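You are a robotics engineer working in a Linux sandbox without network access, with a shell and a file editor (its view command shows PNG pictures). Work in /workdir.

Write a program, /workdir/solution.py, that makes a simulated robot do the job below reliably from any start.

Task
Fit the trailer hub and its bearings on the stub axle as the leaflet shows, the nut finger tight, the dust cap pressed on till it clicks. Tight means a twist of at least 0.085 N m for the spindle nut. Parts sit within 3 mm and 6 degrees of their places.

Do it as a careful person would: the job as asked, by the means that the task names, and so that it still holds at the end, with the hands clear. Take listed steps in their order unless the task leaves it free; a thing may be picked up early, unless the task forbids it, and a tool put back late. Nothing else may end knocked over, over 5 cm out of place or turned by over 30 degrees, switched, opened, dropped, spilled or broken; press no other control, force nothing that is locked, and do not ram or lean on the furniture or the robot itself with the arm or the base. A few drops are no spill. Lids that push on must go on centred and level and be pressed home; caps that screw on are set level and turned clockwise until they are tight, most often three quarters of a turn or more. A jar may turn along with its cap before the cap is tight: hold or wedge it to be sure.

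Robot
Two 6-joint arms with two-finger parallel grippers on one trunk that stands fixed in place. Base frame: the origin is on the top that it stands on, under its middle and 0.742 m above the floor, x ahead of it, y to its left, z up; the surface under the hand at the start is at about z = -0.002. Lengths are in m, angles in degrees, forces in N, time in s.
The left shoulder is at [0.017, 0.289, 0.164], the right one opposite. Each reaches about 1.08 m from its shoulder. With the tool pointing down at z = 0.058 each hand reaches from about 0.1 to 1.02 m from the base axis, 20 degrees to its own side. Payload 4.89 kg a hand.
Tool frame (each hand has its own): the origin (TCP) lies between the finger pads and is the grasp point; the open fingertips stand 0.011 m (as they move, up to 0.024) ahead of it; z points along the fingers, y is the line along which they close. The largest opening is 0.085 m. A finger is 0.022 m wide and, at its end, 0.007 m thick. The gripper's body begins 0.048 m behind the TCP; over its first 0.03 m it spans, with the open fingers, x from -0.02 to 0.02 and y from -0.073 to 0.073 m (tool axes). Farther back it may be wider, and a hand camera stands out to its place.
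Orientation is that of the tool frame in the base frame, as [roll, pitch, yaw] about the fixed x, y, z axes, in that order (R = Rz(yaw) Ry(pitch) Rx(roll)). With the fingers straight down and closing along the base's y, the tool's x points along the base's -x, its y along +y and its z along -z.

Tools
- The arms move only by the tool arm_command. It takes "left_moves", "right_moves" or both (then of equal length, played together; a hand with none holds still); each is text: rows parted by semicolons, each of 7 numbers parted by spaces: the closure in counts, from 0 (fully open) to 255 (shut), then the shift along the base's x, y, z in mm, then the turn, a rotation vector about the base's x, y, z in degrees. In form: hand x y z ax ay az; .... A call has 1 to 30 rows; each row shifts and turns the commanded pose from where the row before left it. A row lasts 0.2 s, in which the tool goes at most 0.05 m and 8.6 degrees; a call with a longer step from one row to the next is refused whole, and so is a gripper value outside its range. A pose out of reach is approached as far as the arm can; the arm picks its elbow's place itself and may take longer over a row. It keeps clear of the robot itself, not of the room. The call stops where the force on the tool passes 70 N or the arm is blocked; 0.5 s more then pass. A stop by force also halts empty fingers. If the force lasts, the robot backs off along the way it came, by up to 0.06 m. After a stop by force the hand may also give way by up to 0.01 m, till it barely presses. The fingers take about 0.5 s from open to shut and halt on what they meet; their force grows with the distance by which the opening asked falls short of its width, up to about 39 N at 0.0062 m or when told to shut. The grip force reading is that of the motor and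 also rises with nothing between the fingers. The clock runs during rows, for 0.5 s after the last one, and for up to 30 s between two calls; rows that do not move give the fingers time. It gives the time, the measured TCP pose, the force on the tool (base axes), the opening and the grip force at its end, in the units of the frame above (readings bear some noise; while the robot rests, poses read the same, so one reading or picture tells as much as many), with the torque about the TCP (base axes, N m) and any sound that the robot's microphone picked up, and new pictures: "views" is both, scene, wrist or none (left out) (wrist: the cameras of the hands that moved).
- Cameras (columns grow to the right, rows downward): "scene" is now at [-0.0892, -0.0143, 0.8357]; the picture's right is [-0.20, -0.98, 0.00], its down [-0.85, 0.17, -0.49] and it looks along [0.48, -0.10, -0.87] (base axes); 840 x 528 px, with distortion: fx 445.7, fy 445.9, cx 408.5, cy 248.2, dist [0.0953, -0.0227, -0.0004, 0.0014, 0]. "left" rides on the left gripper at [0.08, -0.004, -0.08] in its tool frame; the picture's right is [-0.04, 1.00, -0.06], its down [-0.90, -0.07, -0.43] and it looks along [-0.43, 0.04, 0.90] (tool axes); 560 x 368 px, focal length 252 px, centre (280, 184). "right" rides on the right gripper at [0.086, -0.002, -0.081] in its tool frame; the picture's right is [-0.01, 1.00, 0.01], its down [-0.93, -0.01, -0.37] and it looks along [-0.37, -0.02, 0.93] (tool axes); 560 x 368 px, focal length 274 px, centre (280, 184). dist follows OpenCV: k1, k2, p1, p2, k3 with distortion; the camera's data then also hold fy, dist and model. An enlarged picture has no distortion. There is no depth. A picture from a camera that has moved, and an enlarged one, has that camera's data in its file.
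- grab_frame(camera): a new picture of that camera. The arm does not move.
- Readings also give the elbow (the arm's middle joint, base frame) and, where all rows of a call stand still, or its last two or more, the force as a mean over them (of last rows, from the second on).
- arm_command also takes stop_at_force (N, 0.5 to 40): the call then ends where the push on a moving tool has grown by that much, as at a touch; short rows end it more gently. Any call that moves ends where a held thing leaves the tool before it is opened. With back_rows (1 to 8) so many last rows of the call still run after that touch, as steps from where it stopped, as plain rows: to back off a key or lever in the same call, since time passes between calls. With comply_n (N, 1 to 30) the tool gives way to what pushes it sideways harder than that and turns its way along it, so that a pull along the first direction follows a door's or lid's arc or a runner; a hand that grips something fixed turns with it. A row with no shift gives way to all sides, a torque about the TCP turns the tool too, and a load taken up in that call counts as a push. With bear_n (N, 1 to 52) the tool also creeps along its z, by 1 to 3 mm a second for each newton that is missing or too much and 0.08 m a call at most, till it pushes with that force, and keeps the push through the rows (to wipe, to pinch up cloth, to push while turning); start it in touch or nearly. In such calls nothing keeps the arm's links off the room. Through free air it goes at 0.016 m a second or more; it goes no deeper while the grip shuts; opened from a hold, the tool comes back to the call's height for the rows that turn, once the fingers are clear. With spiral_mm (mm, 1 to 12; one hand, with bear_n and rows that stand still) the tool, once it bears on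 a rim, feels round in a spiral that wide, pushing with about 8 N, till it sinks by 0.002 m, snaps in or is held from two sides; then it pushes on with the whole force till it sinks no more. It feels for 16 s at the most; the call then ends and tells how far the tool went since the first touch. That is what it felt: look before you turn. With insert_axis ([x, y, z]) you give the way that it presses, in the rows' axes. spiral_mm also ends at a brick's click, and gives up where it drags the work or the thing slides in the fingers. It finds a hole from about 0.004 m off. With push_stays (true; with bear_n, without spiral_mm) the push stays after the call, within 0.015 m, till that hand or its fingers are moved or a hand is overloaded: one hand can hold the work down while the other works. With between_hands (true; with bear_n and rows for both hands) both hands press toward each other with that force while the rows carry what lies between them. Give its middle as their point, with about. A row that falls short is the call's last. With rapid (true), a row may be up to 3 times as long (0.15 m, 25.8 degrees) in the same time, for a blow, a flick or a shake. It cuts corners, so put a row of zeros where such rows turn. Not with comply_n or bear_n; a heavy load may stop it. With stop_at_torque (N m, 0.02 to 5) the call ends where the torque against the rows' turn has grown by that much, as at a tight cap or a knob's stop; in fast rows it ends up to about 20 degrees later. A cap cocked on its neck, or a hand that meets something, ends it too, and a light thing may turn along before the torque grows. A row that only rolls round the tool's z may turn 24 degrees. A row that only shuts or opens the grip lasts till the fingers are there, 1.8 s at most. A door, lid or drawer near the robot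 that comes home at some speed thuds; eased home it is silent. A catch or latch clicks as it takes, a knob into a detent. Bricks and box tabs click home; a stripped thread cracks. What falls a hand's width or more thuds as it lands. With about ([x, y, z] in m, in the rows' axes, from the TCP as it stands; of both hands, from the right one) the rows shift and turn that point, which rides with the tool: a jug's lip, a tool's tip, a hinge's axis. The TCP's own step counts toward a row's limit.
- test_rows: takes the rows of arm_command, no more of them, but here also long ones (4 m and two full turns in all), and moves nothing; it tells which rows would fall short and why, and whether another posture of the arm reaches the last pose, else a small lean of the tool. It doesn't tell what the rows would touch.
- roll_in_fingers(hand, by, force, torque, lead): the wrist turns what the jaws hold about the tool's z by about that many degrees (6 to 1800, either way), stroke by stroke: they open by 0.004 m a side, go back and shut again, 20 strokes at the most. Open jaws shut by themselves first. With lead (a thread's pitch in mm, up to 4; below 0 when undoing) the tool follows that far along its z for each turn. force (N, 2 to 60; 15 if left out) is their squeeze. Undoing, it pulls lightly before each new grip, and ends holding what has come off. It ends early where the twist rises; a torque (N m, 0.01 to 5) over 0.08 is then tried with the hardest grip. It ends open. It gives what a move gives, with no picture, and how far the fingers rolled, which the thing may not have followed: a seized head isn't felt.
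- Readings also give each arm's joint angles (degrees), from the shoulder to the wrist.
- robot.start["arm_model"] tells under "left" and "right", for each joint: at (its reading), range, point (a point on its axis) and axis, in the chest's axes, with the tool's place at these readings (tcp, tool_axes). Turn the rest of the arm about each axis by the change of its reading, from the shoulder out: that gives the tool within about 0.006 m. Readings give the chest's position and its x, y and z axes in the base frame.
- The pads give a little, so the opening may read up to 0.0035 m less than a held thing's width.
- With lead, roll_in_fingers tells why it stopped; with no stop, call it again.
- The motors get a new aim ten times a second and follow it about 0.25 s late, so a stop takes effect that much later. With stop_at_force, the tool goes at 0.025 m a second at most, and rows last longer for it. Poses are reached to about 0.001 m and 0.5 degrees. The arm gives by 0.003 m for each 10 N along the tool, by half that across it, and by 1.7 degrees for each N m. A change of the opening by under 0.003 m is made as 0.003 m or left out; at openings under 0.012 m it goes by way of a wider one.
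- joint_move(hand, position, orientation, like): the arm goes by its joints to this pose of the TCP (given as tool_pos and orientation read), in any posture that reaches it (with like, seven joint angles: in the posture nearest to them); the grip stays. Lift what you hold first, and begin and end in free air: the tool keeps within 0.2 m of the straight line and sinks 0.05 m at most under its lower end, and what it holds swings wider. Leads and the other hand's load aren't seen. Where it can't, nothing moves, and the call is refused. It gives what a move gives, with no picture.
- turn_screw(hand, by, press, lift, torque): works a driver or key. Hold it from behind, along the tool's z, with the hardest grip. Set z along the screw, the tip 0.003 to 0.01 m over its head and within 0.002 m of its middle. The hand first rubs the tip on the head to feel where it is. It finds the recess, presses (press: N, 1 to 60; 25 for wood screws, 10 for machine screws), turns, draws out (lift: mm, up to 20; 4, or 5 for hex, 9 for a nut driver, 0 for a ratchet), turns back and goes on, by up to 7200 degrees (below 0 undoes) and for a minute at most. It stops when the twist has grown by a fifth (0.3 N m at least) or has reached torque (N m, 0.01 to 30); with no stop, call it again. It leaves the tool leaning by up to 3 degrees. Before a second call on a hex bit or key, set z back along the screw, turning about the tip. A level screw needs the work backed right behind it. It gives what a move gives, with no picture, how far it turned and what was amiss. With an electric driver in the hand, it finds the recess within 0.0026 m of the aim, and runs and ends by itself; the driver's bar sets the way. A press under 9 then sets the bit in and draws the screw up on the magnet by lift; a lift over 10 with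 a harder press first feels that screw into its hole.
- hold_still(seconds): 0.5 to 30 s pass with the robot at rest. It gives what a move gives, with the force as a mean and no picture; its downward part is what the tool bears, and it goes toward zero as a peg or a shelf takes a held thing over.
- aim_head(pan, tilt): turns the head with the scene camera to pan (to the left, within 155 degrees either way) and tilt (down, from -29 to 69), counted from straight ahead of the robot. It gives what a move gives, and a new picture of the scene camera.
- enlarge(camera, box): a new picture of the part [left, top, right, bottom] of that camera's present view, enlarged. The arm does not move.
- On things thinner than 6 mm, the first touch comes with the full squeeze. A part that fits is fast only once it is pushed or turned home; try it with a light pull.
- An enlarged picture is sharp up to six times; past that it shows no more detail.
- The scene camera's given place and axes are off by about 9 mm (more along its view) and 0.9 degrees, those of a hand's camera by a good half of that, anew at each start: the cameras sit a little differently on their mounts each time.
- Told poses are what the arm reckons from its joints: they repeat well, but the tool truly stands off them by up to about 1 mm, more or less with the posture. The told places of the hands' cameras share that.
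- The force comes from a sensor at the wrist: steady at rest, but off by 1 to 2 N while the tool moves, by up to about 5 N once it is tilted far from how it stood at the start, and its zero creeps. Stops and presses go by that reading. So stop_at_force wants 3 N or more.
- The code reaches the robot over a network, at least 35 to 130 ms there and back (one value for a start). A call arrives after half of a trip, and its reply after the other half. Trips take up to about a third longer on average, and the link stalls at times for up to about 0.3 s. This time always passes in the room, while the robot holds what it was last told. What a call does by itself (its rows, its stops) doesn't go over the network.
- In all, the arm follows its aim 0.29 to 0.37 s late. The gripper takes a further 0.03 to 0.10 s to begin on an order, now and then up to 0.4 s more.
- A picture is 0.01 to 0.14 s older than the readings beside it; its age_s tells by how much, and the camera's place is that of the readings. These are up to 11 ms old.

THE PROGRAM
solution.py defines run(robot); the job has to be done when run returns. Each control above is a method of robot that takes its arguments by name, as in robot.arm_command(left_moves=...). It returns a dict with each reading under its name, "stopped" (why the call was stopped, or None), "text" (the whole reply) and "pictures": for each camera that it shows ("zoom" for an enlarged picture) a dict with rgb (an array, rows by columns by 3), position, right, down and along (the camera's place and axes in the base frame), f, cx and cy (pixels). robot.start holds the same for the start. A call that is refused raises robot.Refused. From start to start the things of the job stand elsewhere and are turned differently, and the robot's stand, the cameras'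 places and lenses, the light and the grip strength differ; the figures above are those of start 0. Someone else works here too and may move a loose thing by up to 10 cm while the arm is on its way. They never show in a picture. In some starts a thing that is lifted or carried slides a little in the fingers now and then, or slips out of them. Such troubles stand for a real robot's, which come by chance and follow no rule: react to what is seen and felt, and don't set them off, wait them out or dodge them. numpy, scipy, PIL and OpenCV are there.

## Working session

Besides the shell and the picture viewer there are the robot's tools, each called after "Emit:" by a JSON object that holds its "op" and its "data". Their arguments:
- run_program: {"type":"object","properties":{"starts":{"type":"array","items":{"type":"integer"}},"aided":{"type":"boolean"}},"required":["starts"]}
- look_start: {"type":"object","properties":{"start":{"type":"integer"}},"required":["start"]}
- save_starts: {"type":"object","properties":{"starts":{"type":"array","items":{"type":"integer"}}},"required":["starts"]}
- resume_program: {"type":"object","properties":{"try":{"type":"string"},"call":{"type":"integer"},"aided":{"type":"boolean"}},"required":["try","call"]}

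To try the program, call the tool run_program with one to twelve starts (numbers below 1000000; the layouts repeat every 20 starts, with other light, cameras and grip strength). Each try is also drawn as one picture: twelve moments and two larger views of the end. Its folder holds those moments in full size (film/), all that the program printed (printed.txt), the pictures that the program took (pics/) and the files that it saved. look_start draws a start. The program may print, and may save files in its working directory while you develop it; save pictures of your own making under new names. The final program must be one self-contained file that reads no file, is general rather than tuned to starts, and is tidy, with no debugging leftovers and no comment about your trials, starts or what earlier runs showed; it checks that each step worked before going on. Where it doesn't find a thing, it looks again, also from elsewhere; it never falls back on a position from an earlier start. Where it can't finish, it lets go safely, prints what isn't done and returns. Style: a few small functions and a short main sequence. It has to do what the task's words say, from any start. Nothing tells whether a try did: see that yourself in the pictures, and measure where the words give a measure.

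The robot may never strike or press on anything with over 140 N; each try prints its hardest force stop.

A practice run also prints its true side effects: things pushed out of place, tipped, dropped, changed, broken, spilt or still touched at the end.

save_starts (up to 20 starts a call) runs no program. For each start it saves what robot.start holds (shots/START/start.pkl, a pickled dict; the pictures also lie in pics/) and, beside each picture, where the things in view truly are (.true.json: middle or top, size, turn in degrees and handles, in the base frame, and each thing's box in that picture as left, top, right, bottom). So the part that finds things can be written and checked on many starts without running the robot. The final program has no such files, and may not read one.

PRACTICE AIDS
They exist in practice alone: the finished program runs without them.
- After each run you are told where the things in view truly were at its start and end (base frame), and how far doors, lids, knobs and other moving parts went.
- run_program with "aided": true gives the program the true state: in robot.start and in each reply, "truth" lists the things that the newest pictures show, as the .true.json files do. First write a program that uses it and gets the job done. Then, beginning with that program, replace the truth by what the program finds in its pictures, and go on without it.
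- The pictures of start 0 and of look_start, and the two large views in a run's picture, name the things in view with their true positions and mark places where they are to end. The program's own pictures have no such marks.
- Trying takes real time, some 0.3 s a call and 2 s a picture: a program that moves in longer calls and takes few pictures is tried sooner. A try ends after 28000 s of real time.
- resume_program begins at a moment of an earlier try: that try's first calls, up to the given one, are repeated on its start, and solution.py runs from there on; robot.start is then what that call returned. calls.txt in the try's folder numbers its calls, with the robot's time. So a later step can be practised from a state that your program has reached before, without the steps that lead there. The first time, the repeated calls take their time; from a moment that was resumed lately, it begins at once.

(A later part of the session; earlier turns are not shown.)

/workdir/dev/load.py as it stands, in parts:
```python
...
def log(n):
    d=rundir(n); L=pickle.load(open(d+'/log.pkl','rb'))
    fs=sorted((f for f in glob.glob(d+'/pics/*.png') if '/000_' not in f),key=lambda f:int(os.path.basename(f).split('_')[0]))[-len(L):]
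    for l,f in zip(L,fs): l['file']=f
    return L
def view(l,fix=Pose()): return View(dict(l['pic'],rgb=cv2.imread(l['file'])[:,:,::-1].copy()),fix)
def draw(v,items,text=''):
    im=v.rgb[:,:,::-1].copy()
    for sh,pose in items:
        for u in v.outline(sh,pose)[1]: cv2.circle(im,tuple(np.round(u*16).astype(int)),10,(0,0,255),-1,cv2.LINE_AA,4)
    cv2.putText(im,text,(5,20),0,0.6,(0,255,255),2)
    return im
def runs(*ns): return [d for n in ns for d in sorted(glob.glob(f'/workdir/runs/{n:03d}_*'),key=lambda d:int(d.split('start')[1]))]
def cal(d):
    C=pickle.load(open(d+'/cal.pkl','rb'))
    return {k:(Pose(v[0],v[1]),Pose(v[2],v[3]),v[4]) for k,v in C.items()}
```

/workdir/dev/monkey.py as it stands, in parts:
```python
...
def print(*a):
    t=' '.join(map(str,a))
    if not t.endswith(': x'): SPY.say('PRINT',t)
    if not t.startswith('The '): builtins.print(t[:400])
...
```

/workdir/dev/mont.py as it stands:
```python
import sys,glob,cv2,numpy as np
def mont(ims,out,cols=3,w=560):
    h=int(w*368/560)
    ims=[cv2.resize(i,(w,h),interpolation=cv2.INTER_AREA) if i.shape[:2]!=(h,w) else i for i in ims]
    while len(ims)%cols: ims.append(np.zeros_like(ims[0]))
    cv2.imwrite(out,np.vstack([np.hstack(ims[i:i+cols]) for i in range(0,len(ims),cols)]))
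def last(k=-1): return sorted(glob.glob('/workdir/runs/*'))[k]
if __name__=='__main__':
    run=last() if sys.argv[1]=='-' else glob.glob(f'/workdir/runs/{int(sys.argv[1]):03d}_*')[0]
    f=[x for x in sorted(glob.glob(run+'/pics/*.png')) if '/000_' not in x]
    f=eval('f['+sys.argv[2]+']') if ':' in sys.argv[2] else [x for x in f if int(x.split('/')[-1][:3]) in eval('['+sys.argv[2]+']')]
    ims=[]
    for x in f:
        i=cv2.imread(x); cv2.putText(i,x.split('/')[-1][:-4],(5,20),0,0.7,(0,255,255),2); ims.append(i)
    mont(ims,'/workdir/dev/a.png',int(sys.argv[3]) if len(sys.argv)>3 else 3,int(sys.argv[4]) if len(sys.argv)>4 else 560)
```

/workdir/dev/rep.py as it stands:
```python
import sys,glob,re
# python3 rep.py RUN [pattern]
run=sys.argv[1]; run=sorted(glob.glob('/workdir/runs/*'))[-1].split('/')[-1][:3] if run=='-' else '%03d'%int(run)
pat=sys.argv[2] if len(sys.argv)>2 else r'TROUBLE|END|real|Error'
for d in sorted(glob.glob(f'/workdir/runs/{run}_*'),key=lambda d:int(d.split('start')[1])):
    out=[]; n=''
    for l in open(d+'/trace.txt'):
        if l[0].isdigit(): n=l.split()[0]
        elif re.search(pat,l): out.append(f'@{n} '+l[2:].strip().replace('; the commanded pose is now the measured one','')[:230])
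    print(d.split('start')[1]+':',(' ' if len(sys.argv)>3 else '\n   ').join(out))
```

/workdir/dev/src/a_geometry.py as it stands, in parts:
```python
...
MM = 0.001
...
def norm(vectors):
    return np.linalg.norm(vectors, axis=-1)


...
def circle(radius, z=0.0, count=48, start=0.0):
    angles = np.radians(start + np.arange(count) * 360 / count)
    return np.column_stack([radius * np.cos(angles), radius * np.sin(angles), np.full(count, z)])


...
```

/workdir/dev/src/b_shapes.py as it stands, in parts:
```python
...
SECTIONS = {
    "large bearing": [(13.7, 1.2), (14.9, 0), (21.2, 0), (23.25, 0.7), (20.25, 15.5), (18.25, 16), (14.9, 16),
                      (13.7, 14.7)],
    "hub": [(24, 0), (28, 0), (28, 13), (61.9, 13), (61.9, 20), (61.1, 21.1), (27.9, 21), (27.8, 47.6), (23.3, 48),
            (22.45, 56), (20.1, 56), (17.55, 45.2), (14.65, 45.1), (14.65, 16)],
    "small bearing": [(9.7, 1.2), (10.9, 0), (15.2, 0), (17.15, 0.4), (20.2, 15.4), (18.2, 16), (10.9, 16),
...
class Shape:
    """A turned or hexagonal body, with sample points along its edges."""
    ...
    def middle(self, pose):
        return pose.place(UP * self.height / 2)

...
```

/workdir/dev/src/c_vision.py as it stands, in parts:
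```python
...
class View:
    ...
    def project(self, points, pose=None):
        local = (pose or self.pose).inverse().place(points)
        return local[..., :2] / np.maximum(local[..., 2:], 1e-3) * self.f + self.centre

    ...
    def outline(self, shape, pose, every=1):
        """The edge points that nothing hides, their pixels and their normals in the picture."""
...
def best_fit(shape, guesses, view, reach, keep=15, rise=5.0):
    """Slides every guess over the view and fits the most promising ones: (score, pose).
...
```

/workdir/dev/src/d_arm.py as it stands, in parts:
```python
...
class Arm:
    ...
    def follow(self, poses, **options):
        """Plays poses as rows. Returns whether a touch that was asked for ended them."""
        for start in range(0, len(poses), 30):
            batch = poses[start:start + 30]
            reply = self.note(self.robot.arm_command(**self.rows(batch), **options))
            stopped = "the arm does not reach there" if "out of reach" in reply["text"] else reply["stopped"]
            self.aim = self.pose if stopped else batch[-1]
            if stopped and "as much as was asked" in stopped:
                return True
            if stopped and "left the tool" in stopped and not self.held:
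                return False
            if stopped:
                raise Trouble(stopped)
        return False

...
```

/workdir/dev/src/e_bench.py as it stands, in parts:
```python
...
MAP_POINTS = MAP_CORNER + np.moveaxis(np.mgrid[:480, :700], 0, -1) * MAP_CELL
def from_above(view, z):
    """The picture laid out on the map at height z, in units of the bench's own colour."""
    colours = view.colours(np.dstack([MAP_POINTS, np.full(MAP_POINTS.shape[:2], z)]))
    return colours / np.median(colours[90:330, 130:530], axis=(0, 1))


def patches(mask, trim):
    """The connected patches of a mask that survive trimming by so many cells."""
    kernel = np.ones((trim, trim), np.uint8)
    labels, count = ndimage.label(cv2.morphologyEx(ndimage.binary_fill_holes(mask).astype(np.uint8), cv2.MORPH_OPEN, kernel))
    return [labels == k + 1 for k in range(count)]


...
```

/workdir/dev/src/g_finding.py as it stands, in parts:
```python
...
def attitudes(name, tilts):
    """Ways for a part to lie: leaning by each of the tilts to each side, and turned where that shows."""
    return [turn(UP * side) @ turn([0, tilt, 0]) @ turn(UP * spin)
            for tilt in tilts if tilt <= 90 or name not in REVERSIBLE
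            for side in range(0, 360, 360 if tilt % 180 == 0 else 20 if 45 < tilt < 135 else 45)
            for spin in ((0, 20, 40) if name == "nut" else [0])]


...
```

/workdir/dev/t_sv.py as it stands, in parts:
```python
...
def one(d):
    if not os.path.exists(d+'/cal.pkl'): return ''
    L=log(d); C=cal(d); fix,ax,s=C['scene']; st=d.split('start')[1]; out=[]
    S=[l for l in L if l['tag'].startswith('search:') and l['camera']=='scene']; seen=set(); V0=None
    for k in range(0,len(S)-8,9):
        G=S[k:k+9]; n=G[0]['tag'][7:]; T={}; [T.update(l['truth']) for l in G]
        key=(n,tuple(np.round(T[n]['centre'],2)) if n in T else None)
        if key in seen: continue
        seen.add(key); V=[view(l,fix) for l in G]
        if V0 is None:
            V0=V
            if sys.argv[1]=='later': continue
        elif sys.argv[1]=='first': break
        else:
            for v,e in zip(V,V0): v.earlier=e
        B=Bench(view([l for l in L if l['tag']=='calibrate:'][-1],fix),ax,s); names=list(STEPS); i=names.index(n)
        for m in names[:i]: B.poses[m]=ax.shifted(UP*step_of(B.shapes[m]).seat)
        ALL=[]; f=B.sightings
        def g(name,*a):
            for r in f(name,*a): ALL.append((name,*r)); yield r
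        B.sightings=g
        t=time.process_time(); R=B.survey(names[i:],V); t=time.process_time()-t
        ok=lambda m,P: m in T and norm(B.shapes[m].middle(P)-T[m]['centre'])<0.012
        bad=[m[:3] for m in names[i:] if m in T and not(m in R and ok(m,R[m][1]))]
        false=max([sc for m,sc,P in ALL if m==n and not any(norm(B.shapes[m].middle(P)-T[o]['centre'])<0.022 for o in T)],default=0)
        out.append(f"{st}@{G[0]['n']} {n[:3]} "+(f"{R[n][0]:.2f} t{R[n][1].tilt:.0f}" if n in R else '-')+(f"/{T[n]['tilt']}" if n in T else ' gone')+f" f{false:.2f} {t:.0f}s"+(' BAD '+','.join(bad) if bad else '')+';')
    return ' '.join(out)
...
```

Emit:
{"op": "run_program", "data": {"starts": [32,33,34,35,36,37,39,40], "aided": true}}

```text
start 32: the program ran to its end; ended at 1229 s after 540 calls; force stops 0; side effects: none; picture: runs/030_start32/film.png
truly, at the start (base frame, m): large taper bearing middle [0.361, -0.091, 0.007], turned 43.0 degrees; trailer hub middle [0.358, 0.224, 0.02], turned -105.0 degrees; small taper bearing middle [0.188, -0.02, -0.001], turned 134.0 degrees; thrust washer middle [0.302, -0.087, 0.011], turned -94.0 degrees; nut retainer middle [0.377, -0.203, 0.007], turned 91.0 degrees; spindle nut middle [0.201, 0.089, -0.002], turned 153.0 degrees; dust cap middle [0.476, 0.011, 0.015], turned -136.0 degrees; leaflet middle [0.702, 0.108, 0.114], turned -83.0 degrees
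truly, at the end (base frame, m): trailer hub middle [0.354, 0.09, 0.068], turned -136.0 degrees; small taper bearing middle [0.217, -0.048, -0.001], turned -176.0 degrees; thrust washer middle [0.302, -0.087, 0.011], turned -94.0 degrees; nut retainer middle [0.377, -0.203, 0.007], turned 91.0 degrees; spindle nut middle [0.201, 0.089, -0.002], turned 153.0 degrees; dust cap middle [0.476, 0.011, 0.015], turned -136.0 degrees
Stopped, because the small bearing could not be fitted. Not fitted: small bearing, washer, nut, retainer, cap.

start 33: the program ran to its end; ended at 2238 s after 1006 calls; force stops 0; side effects: none; picture: runs/030_start33/film.png
truly, at the start (base frame, m): large taper bearing middle [0.413, -0.041, 0.015], turned -42.0 degrees; trailer hub middle [0.25, 0.27, 0.027], turned -9.0 degrees; small taper bearing middle [0.527, -0.205, 0.007], turned -72.0 degrees; thrust washer middle [0.394, -0.117, 0.009], turned -95.0 degrees; nut retainer middle [0.566, -0.115, 0.007], turned 9.0 degrees; spindle nut middle [0.526, 0.009, 0.006], turned 87.0 degrees; dust cap middle [0.456, 0.29, 0.022], turned -151.0 degrees; leaflet middle [0.72, 0.038, 0.141], turned -90.0 degrees
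truly, at the end (base frame, m): trailer hub middle [0.365, 0.11, 0.073], turned -84.0 degrees; small taper bearing middle [0.365, 0.11, 0.097], turned -58.0 degrees; thrust washer middle [0.365, 0.109, 0.107], turned -89.0 degrees; nut retainer middle [0.364, 0.11, 0.121], turned -17.0 degrees; spindle nut middle [0.365, 0.11, 0.116], turned 138.0 degrees; dust cap middle [0.283, 0.203, 0.024], turned -137.0 degrees; leaflet middle [0.722, -0.032, 0.141], turned -92.0 degrees
Stopped, because the cap could not be fitted. Not fitted: cap.

start 34: the program ran to its end; ended at 2275 s after 951 calls; force stops 0; side effects: none; picture: runs/030_start34/film.png
truly, at the start (base frame, m): large taper bearing middle [0.447, -0.123, 0.015], turned 8.0 degrees; trailer hub middle [0.51, 0.014, 0.027], turned -151.0 degrees; small taper bearing middle [0.256, -0.048, 0.007], turned 155.0 degrees; thrust washer middle [0.364, -0.165, 0.009], turned -98.0 degrees; nut retainer middle [0.165, -0.051, 0.007], turned -9.0 degrees; spindle nut middle [0.178, -0.201, 0.005], turned -91.0 degrees; dust cap middle [0.486, 0.153, 0.023], turned 55.0 degrees; leaflet middle [0.715, -0.024, 0.131], turned -88.0 degrees
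truly, at the end (base frame, m): large taper bearing middle [0.37, 0.043, 0.053], turned -40.0 degrees; trailer hub middle [0.37, 0.044, 0.075], turned -91.0 degrees; small taper bearing middle [0.37, 0.044, 0.101], turned -121.0 degrees; thrust washer middle [0.37, 0.043, 0.111], turned -118.0 degrees; nut retainer middle [0.508, 0.061, 0.007], turned 56.0 degrees; spindle nut middle [0.37, 0.044, 0.12], turned 129.0 degrees; dust cap middle [0.486, 0.153, 0.023], turned 55.0 degrees; leaflet middle [0.715, -0.024, 0.131], turned -88.0 degrees
Stopped, because the retainer could not be fitted. Not fitted: retainer, cap.

start 35: the program ran to its end; ended at 2580 s after 1093 calls; force stops 0; side effects: hub outer was dropped, not set down; hub inner was dropped, not set down; picture: runs/030_start35/film.png
truly, at the start (base frame, m): large taper bearing middle [0.138, 0.095, 0.006], turned 147.0 degrees; trailer hub middle [0.303, 0.389, 0.025], turned 61.0 degrees; small taper bearing middle [0.273, -0.115, 0.014], turned 83.0 degrees; thrust washer middle [0.317, -0.044, 0.008], turned -120.0 degrees; nut retainer middle [0.287, 0.02, 0.011], turned -10.0 degrees; spindle nut middle [0.109, -0.089, 0.005], turned -49.0 degrees; dust cap middle [0.249, 0.261, 0.02], turned -49.0 degrees; leaflet middle [0.595, 0.127, 0.124], turned -99.0 degrees; axle seal box middle [0.637, 0.578, 0.017], turned -32.0 degrees
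truly, at the end (base frame, m): trailer hub middle [0.269, 0.144, 0.069], turned 95.0 degrees; small taper bearing middle [0.269, 0.144, 0.093], turned 21.0 degrees; thrust washer middle [0.269, 0.144, 0.103], turned -25.0 degrees; nut retainer middle [0.427, 0.136, 0.006], turned -100.0 degrees; spindle nut middle [0.269, 0.144, 0.111], turned -52.0 degrees; dust cap middle [0.271, 0.249, 0.02], turned -48.0 degrees; leaflet middle [0.595, 0.127, 0.124], turned -99.0 degrees
Stopped, because the retainer could not be fitted. Not fitted: retainer, cap.

start 36: the program ran to its end; ended at 2111 s after 882 calls; force stops 0; side effects: none; picture: runs/030_start36/film.png
truly, at the start (base frame, m): large taper bearing middle [0.355, -0.271, 0.009], turned -101.0 degrees; trailer hub middle [0.478, 0.034, 0.021], turned 9.0 degrees; small taper bearing middle [0.45, -0.201, 0.006], turned -159.0 degrees; thrust washer middle [0.343, -0.119, 0.003], turned -84.0 degrees; nut retainer middle [0.128, -0.107, 0.001], turned -133.0 degrees; spindle nut middle [0.205, -0.008, -0.001], turned 74.0 degrees; dust cap middle [0.504, 0.316, 0.016], turned -2.0 degrees; leaflet middle [0.709, 0.057, 0.131], turned -86.0 degrees
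truly, at the end (base frame, m): trailer hub middle [0.345, 0.054, 0.067], turned 2.0 degrees; small taper bearing middle [0.345, 0.054, 0.092], turned -56.0 degrees; thrust washer middle [0.344, 0.054, 0.101], turned -19.0 degrees; nut retainer middle [0.189, 0.06, 0.001], turned 105.0 degrees; spindle nut middle [0.345, 0.054, 0.111], turned 15.0 degrees; dust cap middle [0.504, 0.316, 0.016], turned -2.0 degrees
Stopped, because the retainer could not be fitted. Not fitted: retainer, cap.

start 37: the program ran to its end; ended at 2069 s after 861 calls; force stops 0; side effects: none; picture: runs/030_start37/film.png
truly, at the start (base frame, m): large taper bearing middle [0.111, 0.125, 0.008], turned 151.0 degrees; trailer hub middle [0.441, 0.499, 0.029], turned 17.0 degrees; small taper bearing middle [0.197, 0.083, 0.008], turned -108.0 degrees; thrust washer middle [0.296, 0.031, 0.02], turned -84.0 degrees; nut retainer middle [0.265, -0.144, 0.012], turned -107.0 degrees; spindle nut middle [0.382, 0.022, 0.015], turned -120.0 degrees; dust cap middle [0.194, 0.24, 0.024], turned -152.0 degrees; leaflet middle [0.612, 0.198, 0.13], turned -79.0 degrees
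truly, at the end (base frame, m): trailer hub middle [0.316, 0.214, 0.079], turned 6.0 degrees; small taper bearing middle [0.316, 0.214, 0.106], turned -75.0 degrees; thrust washer middle [0.317, 0.214, 0.116], turned -146.0 degrees; nut retainer middle [0.15, 0.139, 0.008], turned -49.0 degrees; spindle nut middle [0.316, 0.214, 0.126], turned 89.0 degrees; dust cap middle [0.194, 0.24, 0.024], turned -152.0 degrees
Stopped, because the retainer could not be fitted. Not fitted: retainer, cap.

start 39: the program ran to its end; ended at 1649 s after 821 calls; force stops 1, the hardest at 93 N; side effects: none; picture: runs/030_start39/film.png
truly, at the start (base frame, m): large taper bearing middle [0.354, -0.147, 0.005], turned 83.0 degrees; trailer hub middle [0.357, 0.146, 0.024], turned 72.0 degrees; small taper bearing middle [0.257, -0.069, 0.005], turned -77.0 degrees; thrust washer middle [0.394, -0.267, 0.007], turned -101.0 degrees; nut retainer middle [0.504, -0.226, 0.005], turned 112.0 degrees; spindle nut middle [0.514, -0.158, 0.003], turned 145.0 degrees; dust cap middle [0.569, -0.065, 0.019], turned 92.0 degrees; leaflet middle [0.734, 0.0, 0.13], turned -97.0 degrees
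truly, at the end (base frame, m): trailer hub middle [0.375, -0.05, 0.069], turned -2.0 degrees; small taper bearing middle [0.374, -0.05, 0.093], turned -149.0 degrees; thrust washer middle [0.374, -0.05, 0.102], turned 107.0 degrees; nut retainer middle [0.375, -0.05, 0.116], turned 114.0 degrees; spindle nut middle [0.374, -0.05, 0.111], turned -30.0 degrees; dust cap middle [0.406, 0.089, 0.022], turned 12.0 degrees; leaflet middle [0.734, 0.0, 0.13], turned -97.0 degrees
Stopped, because the arm does not reach there. Not fitted: cap.

start 40: the program ran to its end; ended at 2269 s after 960 calls; force stops 0; side effects: hub body was dropped, not set down; hub outer was dropped, not set down; picture: runs/030_start40/film.png
truly, at the start (base frame, m): large taper bearing middle [0.484, 0.091, 0.006], turned 43.0 degrees; trailer hub middle [0.371, 0.231, 0.026], turned 8.0 degrees; small taper bearing middle [0.494, 0.001, 0.006], turned 172.0 degrees; thrust washer middle [0.282, -0.139, 0.018], turned -96.0 degrees; nut retainer middle [0.208, -0.33, 0.006], turned 77.0 degrees; spindle nut middle [0.508, -0.245, 0.004], turned -145.0 degrees; dust cap middle [0.515, 0.174, 0.021], turned 87.0 degrees; leaflet middle [0.677, -0.012, 0.137], turned -96.0 degrees
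truly, at the end (base frame, m): large taper bearing middle [0.339, 0.036, 0.051], turned 150.0 degrees; trailer hub middle [0.339, 0.037, 0.072], turned -6.0 degrees; small taper bearing middle [0.339, 0.036, 0.098], turned 29.0 degrees; thrust washer middle [0.339, 0.037, 0.108], turned 58.0 degrees; nut retainer middle [0.08, 0.021, 0.006], turned 76.0 degrees; spindle nut middle [0.339, 0.036, 0.116], turned 50.0 degrees; dust cap middle [0.515, 0.174, 0.021], turned 87.0 degrees; white grease can middle [0.763, 0.588, 0.101], turned -28.0 degrees; axle seal box middle [0.772, 0.43, 0.019], turned -50.0 degrees
Stopped, because the retainer could not be fitted. Not fitted: retainer, cap.
```

```bash
cd /workdir/dev && python3 st.py 30
```

```text
32:
  @103 large [0.347, -0.018, -0.001] 0 r108: inspect@153 notthere([0.425, 0.269, 0.02], 0);
  @185 hub [0.409, 0.228, 0.02] 0 r149:
  @247 small [0.164, -0.085, -0.001] 180 r259: put@280 set_down@281 the held thing left the tool([0.176, -0.083, -0.001], 180); pick@316 noclose([0.18, -0.081, -0.001], 180); put@350 set_down@351 the held thing left the tool([0.18, -0.08, -0.001], 180); pick@382 noclose([0.182, -0.076, -0.001], 180); put@415 set_down@416 the held thing left the tool([0.199, -0.061, -0.001], 180); pick@445 noclose([0.202, -0.059, -0.001], 180); put@475 set_down@476 the held thing left the tool([0.2, -0.055, -0.001], 180); put@505 set_down@506 the held thing left the tool([0.204, -0.054, -0.001], 180); put@535 set_down@536 the held thing left the tool([0.217, -0.048, -0.001], 180); fit@539 the small could not be fitted;
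  END lar 1/0/0 hub 1/-0/0 sma 195/-95/180 was 184/-93/0 nut 154/-115/0 ret 293/-112/0 cap 144/-97/0 yaw -41.7
33:
  @104 large [0.326, 0.005, 0.007] 180 r112: put@129 put@146
  @254 small [0.597, -0.145, 0.007] 0 r344: put@278 set_down@282 the held thing left the tool([0.546, -0.11, 0.007], 0);
  @394 nut [0.503, 0.101, 0.006] 0 r138: thread_on@420 the held thing left the tool([0.49, 0.103, 0.006], 0);
  @557 cap [0.283, 0.203, 0.024] 91 r124: inspect@580 notthere([0.283, 0.203, 0.024], 91); inspect@633 notthere; inspect@781 outofreach; inspect@833 notthere; inspect@887 notthere; inspect@941 notthere; inspect@962 notthere; inspect@983 notthere; inspect@1003 notthere; fit@1005 the cap could not be fitted;
  END lar 0/-0/0 hub 0/0/0 sma 0/-0/0 was 1/-0/0 nut 0/0/0 ret 1/0/0 cap 124/-91/91 yaw -0.6
34:
  @103 large [0.408, -0.063, 0.007] 0 r113:
  @164 hub [0.505, 0.021, 0.029] 3 r137:
  @224 small [0.166, -0.117, 0.007] 0 r259: pick@281 noclose([0.315, -0.189, 0.009], 0);
  @313 washer [0.121, -0.212, 0.001] 0 r357:
  @370 nut [0.156, 0.046, 0.005] 0 r214:
  @476 retainer [0.072, 0.057, 0.007] 180 r298: thread_on@536 it does not slide onto the axle([0.369, 0.044, 0.136], 177); put@536 thread_on@585 it does not slide onto the axle([0.364, 0.044, 0.145], 179); put@585 thread_on@636 it does not slide onto the axle([0.369, 0.044, 0.135], 179); put@636 thread_on@688 it does not slide onto the axle([0.369, 0.045, 0.14], 178); put@688 thread_on@738 it does not slide onto the axle([0.366, 0.049, 0.145], 179); put@738 thread_on@789 it does not slide onto the axle([0.369, 0.045, 0.141], 179); put@789 thread_on@840 it does not slide onto the axle([0.364, 0.046, 0.145], 179); put@840 thread_on@892 it does not slide onto the axle([0.369, 0.044, 0.135], 180); put@892 thread_on@942 it does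 not slide onto the axle([0.366, 0.047, 0.145], 179); put@942 fit@950 the retainer could not be fitted([0.508, 0.061, 0.007], 180);
  END lar 0/1/0 hub 1/0/0 sma 1/1/0 was 0/0/0 nut 1/0/0 ret 139/-118/180 cap 160/-96/0 yaw 1.1
35: inspect@93 notthere([0.161, 0.153, 0.006], 0);
  @126 large [0.165, 0.142, 0.12] 54 r105: put@151 put@180 set_down@188 HANDMET([0.146, 0.303, 0.035], 23); put@188 set_down@193 HANDMET; put@193
  @365 small [0.639, -0.321, 0.006] 0 r594: thread_on@390 the held thing left the tool([0.613, -0.263, 0.006], 0);
  @467 washer [0.202, 0.041, 0.0] 0 r124: inspect@492 notthere([0.202, 0.041, 0.0], 0);
  @550 nut [0.114, -0.227, 0.005] 0 r403:
  @627 retainer [0.275, 0.037, 0.006] 180 r107: thread_on@680 it does not slide onto the axle([0.269, 0.143, 0.125], 179); put@680 thread_on@730 it does not slide onto the axle([0.27, 0.144, 0.125], 180); put@730 thread_on@782 it does not slide onto the axle([0.268, 0.144, 0.13], 179); put@782 thread_on@832 it does not slide onto the axle([0.265, 0.147, 0.134], 180); put@832 thread_on@884 it does not slide onto the axle([0.268, 0.145, 0.132], 179); put@884 thread_on@935 it does not slide onto the axle([0.269, 0.143, 0.125], 180); put@935 thread_on@986 it does not slide onto the axle([0.268, 0.143, 0.125], 180); put@986 thread_on@1034 it does not slide onto the axle([0.265, 0.145, 0.134], 179); put@1034 thread_on@1085 it does not slide onto the axle([0.268, 0.146, 0.133], 179); put@1085 fit@1092 the retainer could not be fitted([0.427, 0.136, 0.006], 180);
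  END lar 2/0/0 hub 1/-0/0 sma 1/-0/0 was 1/0/0 nut 1/-0/0 ret 157/-110/180 cap 105/-90/0 yaw 0.2
36:
  @103 large [0.349, -0.147, 0.011] 6 r201:
  @218 small [0.461, -0.146, 0.001] 0 r232:
  @291 washer [0.304, -0.047, -0.005] 180 r109:
  @348 nut [0.232, -0.028, -0.001] 180 r139:
  @425 retainer [0.131, -0.14, 0.001] 180 r289: thread_on@479 it does not slide onto the axle([0.345, 0.055, 0.125], 179); put@479 thread_on@529 it does not slide onto the axle([0.19, 0.059, 0.001], 180); put@529 thread_on@578 it does not slide onto the axle([0.343, 0.049, 0.134], 179); put@578 thread_on@627 it does not slide onto the axle([0.344, 0.054, 0.126], 177); put@627 thread_on@676 it does not slide onto the axle([0.345, 0.055, 0.125], 180); put@676 thread_on@727 it does not slide onto the axle([0.343, 0.052, 0.133], 179); put@727 thread_on@776 it does not slide onto the axle([0.344, 0.054, 0.125], 180); put@776 thread_on@824 it does not slide onto the axle([0.344, 0.053, 0.133], 177); put@824 thread_on@874 it does not slide onto the axle([0.342, 0.054, 0.133], 179); put@874 fit@881 the retainer could not be fitted([0.189, 0.06, 0.001], 180);
  END lar 1/0/0 hub 1/1/0 sma 1/1/0 was 1/0/180 nut 1/1/180 ret 156/-114/180 cap 306/-93/0 yaw -0.6
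37:
  @104 large [0.186, 0.132, 0.008] 0 r154:
  @170 hub [0.396, 0.377, 0.029] 0 r181:
  @229 small [0.093, 0.208, 0.008] 0 r223:
  @306 washer [0.196, -0.003, 0.002] 180 r248:
  @362 nut [0.351, 0.02, 0.015] 0 r197:
  @439 retainer [0.32, 0.002, 0.016] 180 r212: thread_on@492 it does not slide onto the axle([0.312, 0.211, 0.151], 179); put@492 thread_on@541 it does not slide onto the axle([0.316, 0.214, 0.141], 180); put@541 thread_on@591 it does not slide onto the axle([0.311, 0.21, 0.151], 180); put@591 thread_on@641 it does not slide onto the axle([0.316, 0.214, 0.142], 178); put@641 thread_on@692 it does not slide onto the axle([0.316, 0.214, 0.142], 179); put@692 set_down@695 the held thing left the tool([0.165, 0.157, 0.008], 180); thread_on@755 it does not slide onto the axle([0.315, 0.21, 0.151], 178); put@755 thread_on@803 it does not slide onto the axle([0.317, 0.214, 0.142], 179); put@803 thread_on@853 it does not slide onto the axle([0.316, 0.215, 0.141], 180); put@853 fit@860 the retainer could not be fitted([0.15, 0.139, 0.008], 180);
  END lar 1/1/0 hub 0/0/0 sma 0/1/0 was 1/-0/180 nut 0/0/0 ret 182/-123/180 cap 125/-101/0 yaw -0.1
39:
  @101 large [0.42, -0.153, 0.005] 180 r114: put@126 put@142
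  @194 hub [0.367, 0.093, 0.024] 0 r142:
  @252 small [0.208, -0.14, 0.015] 77 r189: put@277 pick@293 noclose([0.2, 0.008, 0.005], 0);
  @361 washer [0.219, -0.256, -0.001] 0 r258: inspect@381 the force on the tool passed its limit at 93 N (the readings([0.219, -0.256, -0.001], 0); inspect@401 notthere;
  @556 cap [0.406, 0.089, 0.022] 91 r142: pick@579 met([0.406, 0.089, 0.022], 91); inspect@637 notthere; inspect@751 outofreach; inspect@805 notthere; search@810 REACH; free_hand@812 REACH; free_hand@814 REACH; free_hand@816 REACH; free_hand@818 REACH; free_hand@820 REACH;
  END lar 1/1/0 hub 1/1/0 sma 1/1/0 was 1/0/0 nut 1/1/180 ret 1/0/0 cap 142/-87/91 yaw -0.0
40:
  @104 large [0.472, 0.023, 0.019] 103 r134: put@130
  @181 hub [0.359, 0.2, 0.026] 0 r165:
  @242 small [0.493, -0.009, 0.006] 0 r161:
  @308 washer [0.295, -0.068, 0.0] 180 r113: pick@334 noclose([0.295, -0.068, 0.0], 180); inspect@357 notthere; inspect@378 notthere;
  @432 nut [0.525, -0.207, 0.011] 90 r307: put@456 pick@527 noclose([0.174, -0.293, 0.006], 0);
  @562 retainer [0.08, 0.021, 0.006] 0 r259: inspect@599 notthere([0.08, 0.021, 0.006], 0); inspect@653 notthere; inspect@690 notthere; inspect@744 notthere; inspect@797 notthere; inspect@850 notthere; inspect@904 notthere; inspect@957 notthere; fit@959 the retainer could not be fitted;
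  END lar 1/1/0 hub 1/0/0 sma 1/1/0 was 1/1/180 nut 1/-0/180 ret 259/-115/0 cap 224/-94/0 yaw -0.5
```

```bash
cd /workdir/dev && t() { grep -E "^($2) " ../runs/030_start$1/trace.txt | sed 's/; the commanded pose is now the measured one//; s/arm_command//; s/ hand out of reach, approached as far as the arm can//; s/stops so far.*//' | cut -c1-${3:-250}; echo; }; t 39 '38[01]|80[6-9]|81[0-2]'; t 35 '18[4-8]' 170; t 32 '279|28[01]|31[56]' 170; python3 rep.py 30 '< survey' | awk '/^39:/,0' | grep -E '@(37[0-9]|57[0-9]|59[0-9]) ' | cut -c1-200; cat > t_a.py <<'E'
from load import *
ims=[]
for st,tag,c0,k in ((34,'inspect:retainer',400,0),(34,'inspect:retainer',476,0),(37,'inspect:retainer',439,0),(33,'inspect:cap',557,0),(39,'inspect:cap',556,0),(40,'search:retainer',562,1)):
    d=f'/workdir/runs/030_start{st}'; l=[l for l in log(d) if l['tag']==tag and l['n']>c0][k]
    ims.append(draw(view(l),[],f'{st} {l["n"]}'))
mont(ims[:6],'a.png',3,480)
E
python3 t_a.py
```

```text
380 830.3 (4.0)  l n30 g116 [563.5, -272.0, 0.0, 0.0, 0.0, -14.4]  -> [0.6585, 0.7269, 0.2499] [-179.7, 0.1, -54.2] [-0.2, 0.2, 0.8] [-0.05, -0.06, -0.01] 0.0459  
381 834.2 (3.4)  l n19 g116 [99.2, -216.8, -160.0, 0.0, 0.0, -4.8]  -> [0.7586, 0.5103, 0.2118] [-179.8, -0.3, -59.0] [-0.5, 0.1, 6.2] [-0.05, 0.18, -0.01] 0.0445 stopped in row 15 (left hand): the force on the tool passed its limit at 93 N (the read
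806  (0.3) test_rows l n2 g73 [0.0, 0.0, 82.1, 0.0, 0.0, 0.0]  ->   ['every row is in reach']
807 1639.5 (1.9)  l n10 g73 [0.0, 0.0, 82.1, 0.0, 0.0, 0.0]  -> [0.6272, -0.1665, 0.189] [179.7, -0.1, 84.4] [0.1, 0.3, 0.0] [-0.07, -0.02, 0.01] 0.0612  ['
808 1641.0 (1.0)  l n4 g73 [0.4, -0.9, 1.0, -0.1, 0.3, 0.2]  -> [0.6286, -0.1674, 0.1896] [-179.8, 0.0, 84.4] [-0.5, 0.4, 0.1] [-0.1, -0.1, -0.01] 0.0612  ['
809 1643.2 (1.6)  l n7 g73 [0.0, 0.0, 150.0, 0.0, 0.0, 0.0]  -> [0.6274, -0.1657, 0.3389] [179.8, 0.3, 84.4] [0.2, -0.5, 0.2] [0.06, 0.03, -0.01] 0.0612  ['
810 1644.1 (0.7)  l n4 g73 [0.2, -1.7, 1.1, 0.3, 0.2, 0.2]  -> [0.6274, -0.1657, 0.339] [179.8, 0.3, 84.4] [-0.1, -0.6, 0.0] [0.07, -0.02, -0.01] 0.0612  ['left: row 1 (row 1: joint 3 at its end (1 is at the shoulder); short by 0.004 m and 1.0 degree
811  (0.1) test_rows l n2 g73 [-0.1, 0.2, 40.0, 0.0, 0.0, 0.0]  ->   ['left hand would fall short: row 1 (row 1: joint 3 at its end (1 is at the shoulder); short by 0.036 m and 0.0 degrees; no clear posture reaches the last pose from here; it does wi
812 1645.0 (0.7)  l n6 g73 [-0.1, 0.2, 40.0, 0.3, 0.2, 0.0]  -> [0.6261, -0.1646, 0.3449] [179.7, 0.8, 84.4] [-0.6, 0.3, 0.2] [-0.08, -0.1, -0.02] 0.0612  ['left: row 1 (row 1: joint 3 at its end (1 is at the shoulder); short by 0.008 m and 0.0 degre

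184  (0.3) test_rows l n4 g255 [38.4, 543.2, -64.0, -21.1, 81.6, -16.9]  ->   ["left hand would fall short: row 3, 4 (row 3: the arm would meet the robot's body; short by
185  (0.3) test_rows l n4 g255 [38.4, 543.2, -64.0, -48.9, 67.7, 10.2]  ->   ["left hand would fall short: row 3, 4 (row 3: the arm would meet the robot's body; short by 
186  (0.2) test_rows l n4 g255 [38.4, 543.2, -64.0, 12.0, 90.9, -44.0]  ->   ['every row is in reach']
187 426.8 (7.9)  l n30 g255 [38.4, 543.2, -43.4, 12.5, 91.4, -43.0]  -> [0.1514, 0.2993, 0.0409] [179.4, -57.6, 144.8] [-3.1, -1.0, 14.5] [-0.76, -1.48, -0.16] 0.0437  
188 428.3 (2.1)  l n3 g255 [0.0, 0.0, 0.0, 0.0, 0.0, 0.0]  -> [0.1514, 0.2994, 0.0408] [179.3, -57.6, 144.7] [-3.1, -0.5, 15.3] [-0.83, -1.56, -0.17] 0.0437  

279 632.6 (4.2)  r n29 g98 [29.3, 7.7, -51.8, 0.0, 0.0, 0.0] {'stop_at_force': 4} -> [0.1547, -0.0875, 0.0166] [179.9, 30.3, -164.8] [1.4, 0.4, 1.6] [-0.08, 0.29, -0.02] 
280 634.1 (2.0)  r n3 g255 [0.0, 0.0, 0.0, 0.0, 0.0, 0.0]  -> [0.1541, -0.0869, 0.0191] [179.9, 30.6, -164.9] [2.0, 1.1, 6.0] [-0.02, 0.18, -0.06] 0.0375  
281 635.4 (2.4)  r n8 g255 [-29.3, -7.7, 51.8, 0.0, 0.0, 0.0]  -> [0.1368, -0.0923, 0.0474] [179.9, 30.4, -164.8] [1.5, 0.8, 1.4] [-0.11, 0.29, -0.07] 0.0 stopped in row 
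315 709.2 (3.9)  r n29 g98 [29.4, 7.8, -51.7, 0.0, 0.0, 0.0] {'stop_at_force': 4} -> [0.1666, -0.0855, 0.0167] [180.0, 30.0, -165.2] [1.2, 0.4, 1.4] [-0.06, 0.24, -0.02] 
316 710.7 (2.0)  r n3 g255 [0.0, 0.0, 0.0, 0.0, 0.0, 0.0]  -> [0.1659, -0.0847, 0.0207] [180.0, 30.8, -165.3] [2.2, 0.4, 7.9] [-0.04, 0.22, -0.06] 0.0363  

   @376 < survey cpu12.2 cap 0.62 [0.7 1.3 -1.5] t0.0/0 | nut 0.59 [0.1 0.7 -0.9] t0.0/0 y-1.0 | was 0.58 [538.7 766.4 13.0] t89.9/0 | ret 0.46 [1.6 -0.2 -3.2] t0.0/0
   @570 < survey cpu6.8 cap 0.52 [-4.8 0.4 -2.0] t90.6/91
   @595 < survey cpu7.0 cap 0.33 [-4.8 0.4 -2.1] t90.5/91
   @372 < survey cpu13.5 cap 0.67 [0.9 0.1 -2.2] t0.0/0 | nut 0.66 [-0.1 -0.3 -0.6] t0.0/0 y-0.4 | was 0.54 [52.0 161.8 83.2] t79.6/180 | ret 0.50 [1.0 -0.8 -3.0] t0.0/0
   @577 < survey cpu8.6 cap 0.64 [0.9 0.1 -2.2] t0.0/0
   @593 < survey cpu4.6 ret 0.41 [650.3 439.8 7.3] t92.3/0 | cap 0.41 [0.4 -0.2 -2.9] t0.0/0
```

View /workdir/dev/a.png

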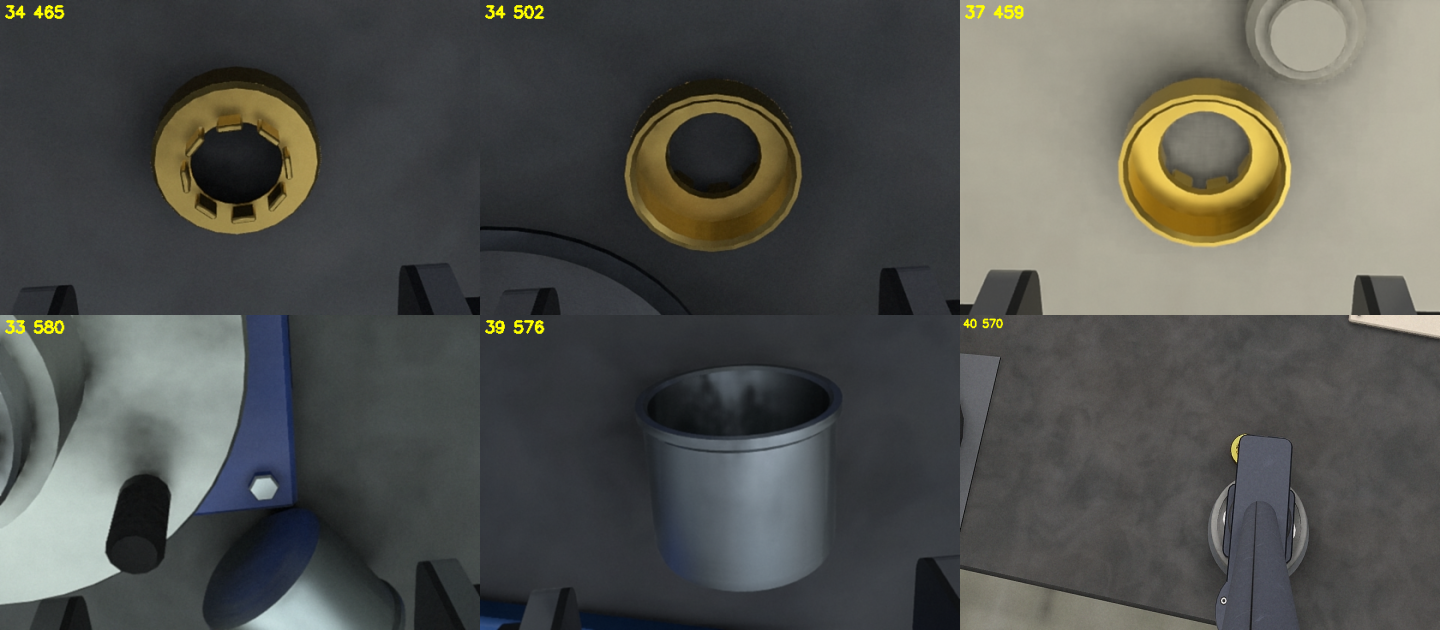

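```bash
cd /workdir/dev && t() { grep -E "^($2) " ../runs/030_start$1/trace.txt | sed 's/; the commanded pose is now the measured one//; s/arm_command//; s/ hand out of reach, approached as far as the arm can//; s/stops so far.*//' | cut -c1-${3:-250}; echo; }; for s in 32 33 34 36; do grep -B1 -m1 '< pick' ../runs/030_start$s/trace.txt | head -1 | cut -c70-190; done;  t 39 '57[89]' 190; t 40 '33[34]' 190; grep -A12 '^576 ' ../runs/030_start39/trace.txt | grep 'cap cap'; grep -A12 '^32[89] ' ../runs/030_start40/trace.txt | grep 'washer washer'; python3 rep.py 30 '< survey' | awk '/^33:/,/^34/' | grep -E '@(5[5-9][0-9]|6[0-3][0-9]) ' | cut -c1-200;  cat > t_a.py <<'E'
from load import *
ims=[]
for st in (39,35,40):
    d=f'/workdir/runs/030_start{st}'; L=log(d); fix,ax,s=cal(d)['scene']; v=view([l for l in L if l['tag']=='calibrate:'][-1],fix)
    A=from_above(v,ax.p[2]); im=np.uint8(np.clip(A*60,0,255))[:,:,::-1].copy()
    for p in patches(A.max(2)>2,15):
        if norm(MAP_POINTS[p]-ax.p[:2]).min()>0.4: im[p&~ndimage.binary_erosion(p,iterations=2)]=(0,0,255)
    ims.append(im[::-1,::-1].copy())
mont(ims[:6],'a.png',3,480)
E
python3 t_a.py
```

```text
-> [0.3616, -0.09, 0.0216] [-180.0, 0.0, -150.1] [-0.2, -0.1, 0.7] [0.01, -0.01, 0.02] 0.0465  
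-> [0.4142, -0.0407, 0.0311] [180.0, -0.2, -149.7] [-0.3, 0.8, 0.1] [-0.14, -0.06, 0.0] 0.0441  
-> [0.4471, -0.1235, 0.0294] [-179.8, -0.2, -165.2] [-0.7, -1.0, 0.1] [0.18, -0.09, 0.03] 0.0467  
-> [0.3552, -0.27, 0.023] [180.0, 0.0, 179.8] [0.0, 0.0, 0.0] [-0.02, 0.02, 0.03] 0.0448  
578 1377.2 (1.5)  l n9 g73 [10.7, -33.1, -24.2, 29.8, 6.2, -0.5]  -> [0.4122, 0.0565, 0.0744] [-179.5, -30.5, 101.2] [1.2, -0.2, 1.6] [-0.16, 0.13, 0.1] 0.0612  ['
579 1382.1 (4.6)  l n29 g73 [-6.1, 29.8, -51.7, 0.0, 0.0, 0.0] {'stop_at_force': 4} -> [0.4082, 0.0767, 0.039] [-179.5, -30.2, 101.2] [0.3, 0.1, 2.0] [-0.18, 0.01, 0.01] 0.0612 stopped in ro

333 761.2 (1.0)  r n4 g112 [2.2, 3.7, -7.0, 0.0, 0.0, 0.0] {'stop_at_force': 4} -> [0.2625, -0.0326, 0.0539] [150.3, 10.7, 166.8] [-0.3, -0.7, -1.0] [0.15, -0.12, -0.01] 0.0484  
334 763.0 (1.1)  r n3 g255 [0.0, 0.0, 0.0, 0.0, 0.0, 0.0]  -> [0.2624, -0.0326, 0.0538] [150.0, 10.2, 166.7] [-0.6, -0.4, -0.3] [0.08, -0.14, -0.04] 0.0  

# fit inspect:cap cap 0.34 [-0.8 0.1 -5.3] t90.5/91
# fit inspect:washer washer 0.37 [-31.3 41.2 44.8] t83.1/180
   @573 < survey cpu8.3 cap 0.51 [20.5 -54.1 13.8] t98.7/91
   @594 < survey cpu8.2 cap 0.38 [21.5 -146.8 15.9] t72.5/91
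   @610 < survey cpu5.3 cap 0.28 [106.3 -41.3 68.0] t88.7/91
   @627 < survey cpu4.5 cap 0.34 [126.9 -155.3 15.8] t73.2/91
```

View /workdir/dev/a.png

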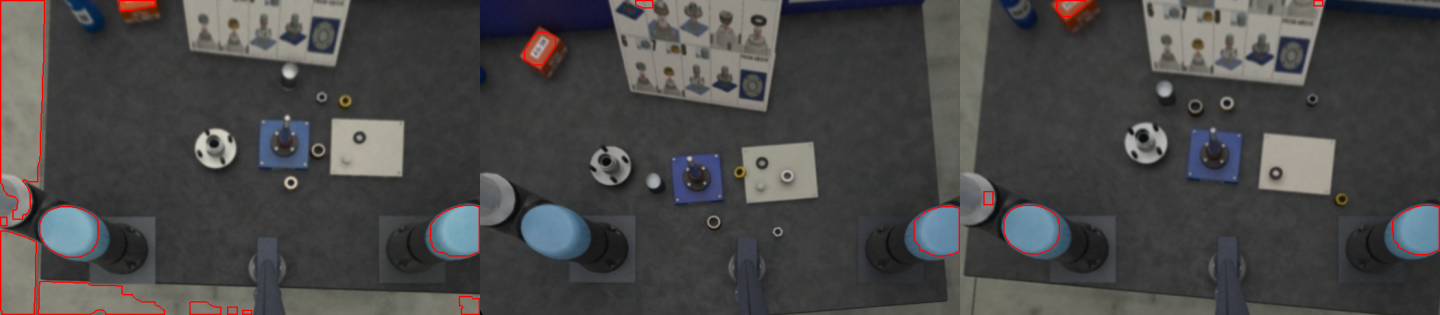

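```bash
cd /workdir/dev && cat > t_sec.py <<'E'
from load import *
def samples(n,rs,want):
    out=[]
    for d in runs(*rs):
        L=log(d); C=cal(d); seen=set()
        for l in L:
            if l['tag']!='inspect:'+n: continue
            t=l['truth'].get(n); fix,ax,s=C[l['camera']]
            if not t or not want(t['tilt']) or tuple(np.round(t['centre'],2)) in seen: continue
            v=view(l,fix)
            if abs(v.project(np.array(t['centre']))/v.size-.5).max()>.2 or t['centre'][2]>0.06: continue
            seen.add(tuple(np.round(t['centre'],2))); out.append((v,t,s,f'{d[-2:]}@{l["n"]}'))
    return out
def posed(n,v,t,s,rise=0.05):
    sh=Shape(n,s); return sh,*best_fit(sh,[sh.posed(np.array(t['centre']),A) for A in attitudes(n,[t['tilt']])],v,0.003,rise=rise)
if __name__=='__main__':
    SECTIONS['retainer']=[(16.7,0),(17.9,0),(17.85,9.2),(16.95,10.9),(9.65,10.9),(9.65,9.7),(15.9,9.7),(15.9,2)]
    SECTIONS['cap']=[(0,43),(24.3,42),(24.3,0),(27,0),(27,1.9),(25.8,1.9),(25.8,5.7),(24.6,43.5),(0,46)]
    ims=[]
    for n,want in (('retainer',lambda t:t>150),('cap',lambda t:t>50)):
        for v,t,s,nm in samples(n,[30],want)[:1]+samples(n,[30],lambda t:t<1)[:1]:
            sh,sc,P=posed(n,v,t,s); im=cv2.resize(v.rgb[:,:,::-1],None,fx=2,fy=2,interpolation=cv2.INTER_CUBIC); im=np.uint8(255*(im/255)**.6)
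            for u in v.outline(sh,P)[1]: cv2.circle(im,tuple(np.round((u*2+.5)*16).astype(int)),12,(0,0,255),-1,cv2.LINE_AA,4)
            ims.append(im[60:680,250:870]); print(nm,sc,(sh.middle(P)-t['centre'])/MM,np.array(t['size'])/s)
    cv2.imwrite('a.png',np.vstack([np.hstack(ims[:2])[80:-80],np.hstack(ims[2:])]))
E
python3 t_sec.py
```

```text
34@502 0.44984889403098605 [ 0.1913 -0.6027  0.1283] [0.0363 0.0363 0.0157]
33@520 0.5621151550848583 [ 0.0753 -0.2949 -0.0077] [0.0359 0.0359 0.0164]
39@576 0.2459109481102129 [-0.5076  1.0071 -0.0987] [0.053  0.053  0.0468]
33@547 0.4441601544360838 [ 0.8604 -0.5456 -0.0927] [0.0533 0.0533 0.0462]
```

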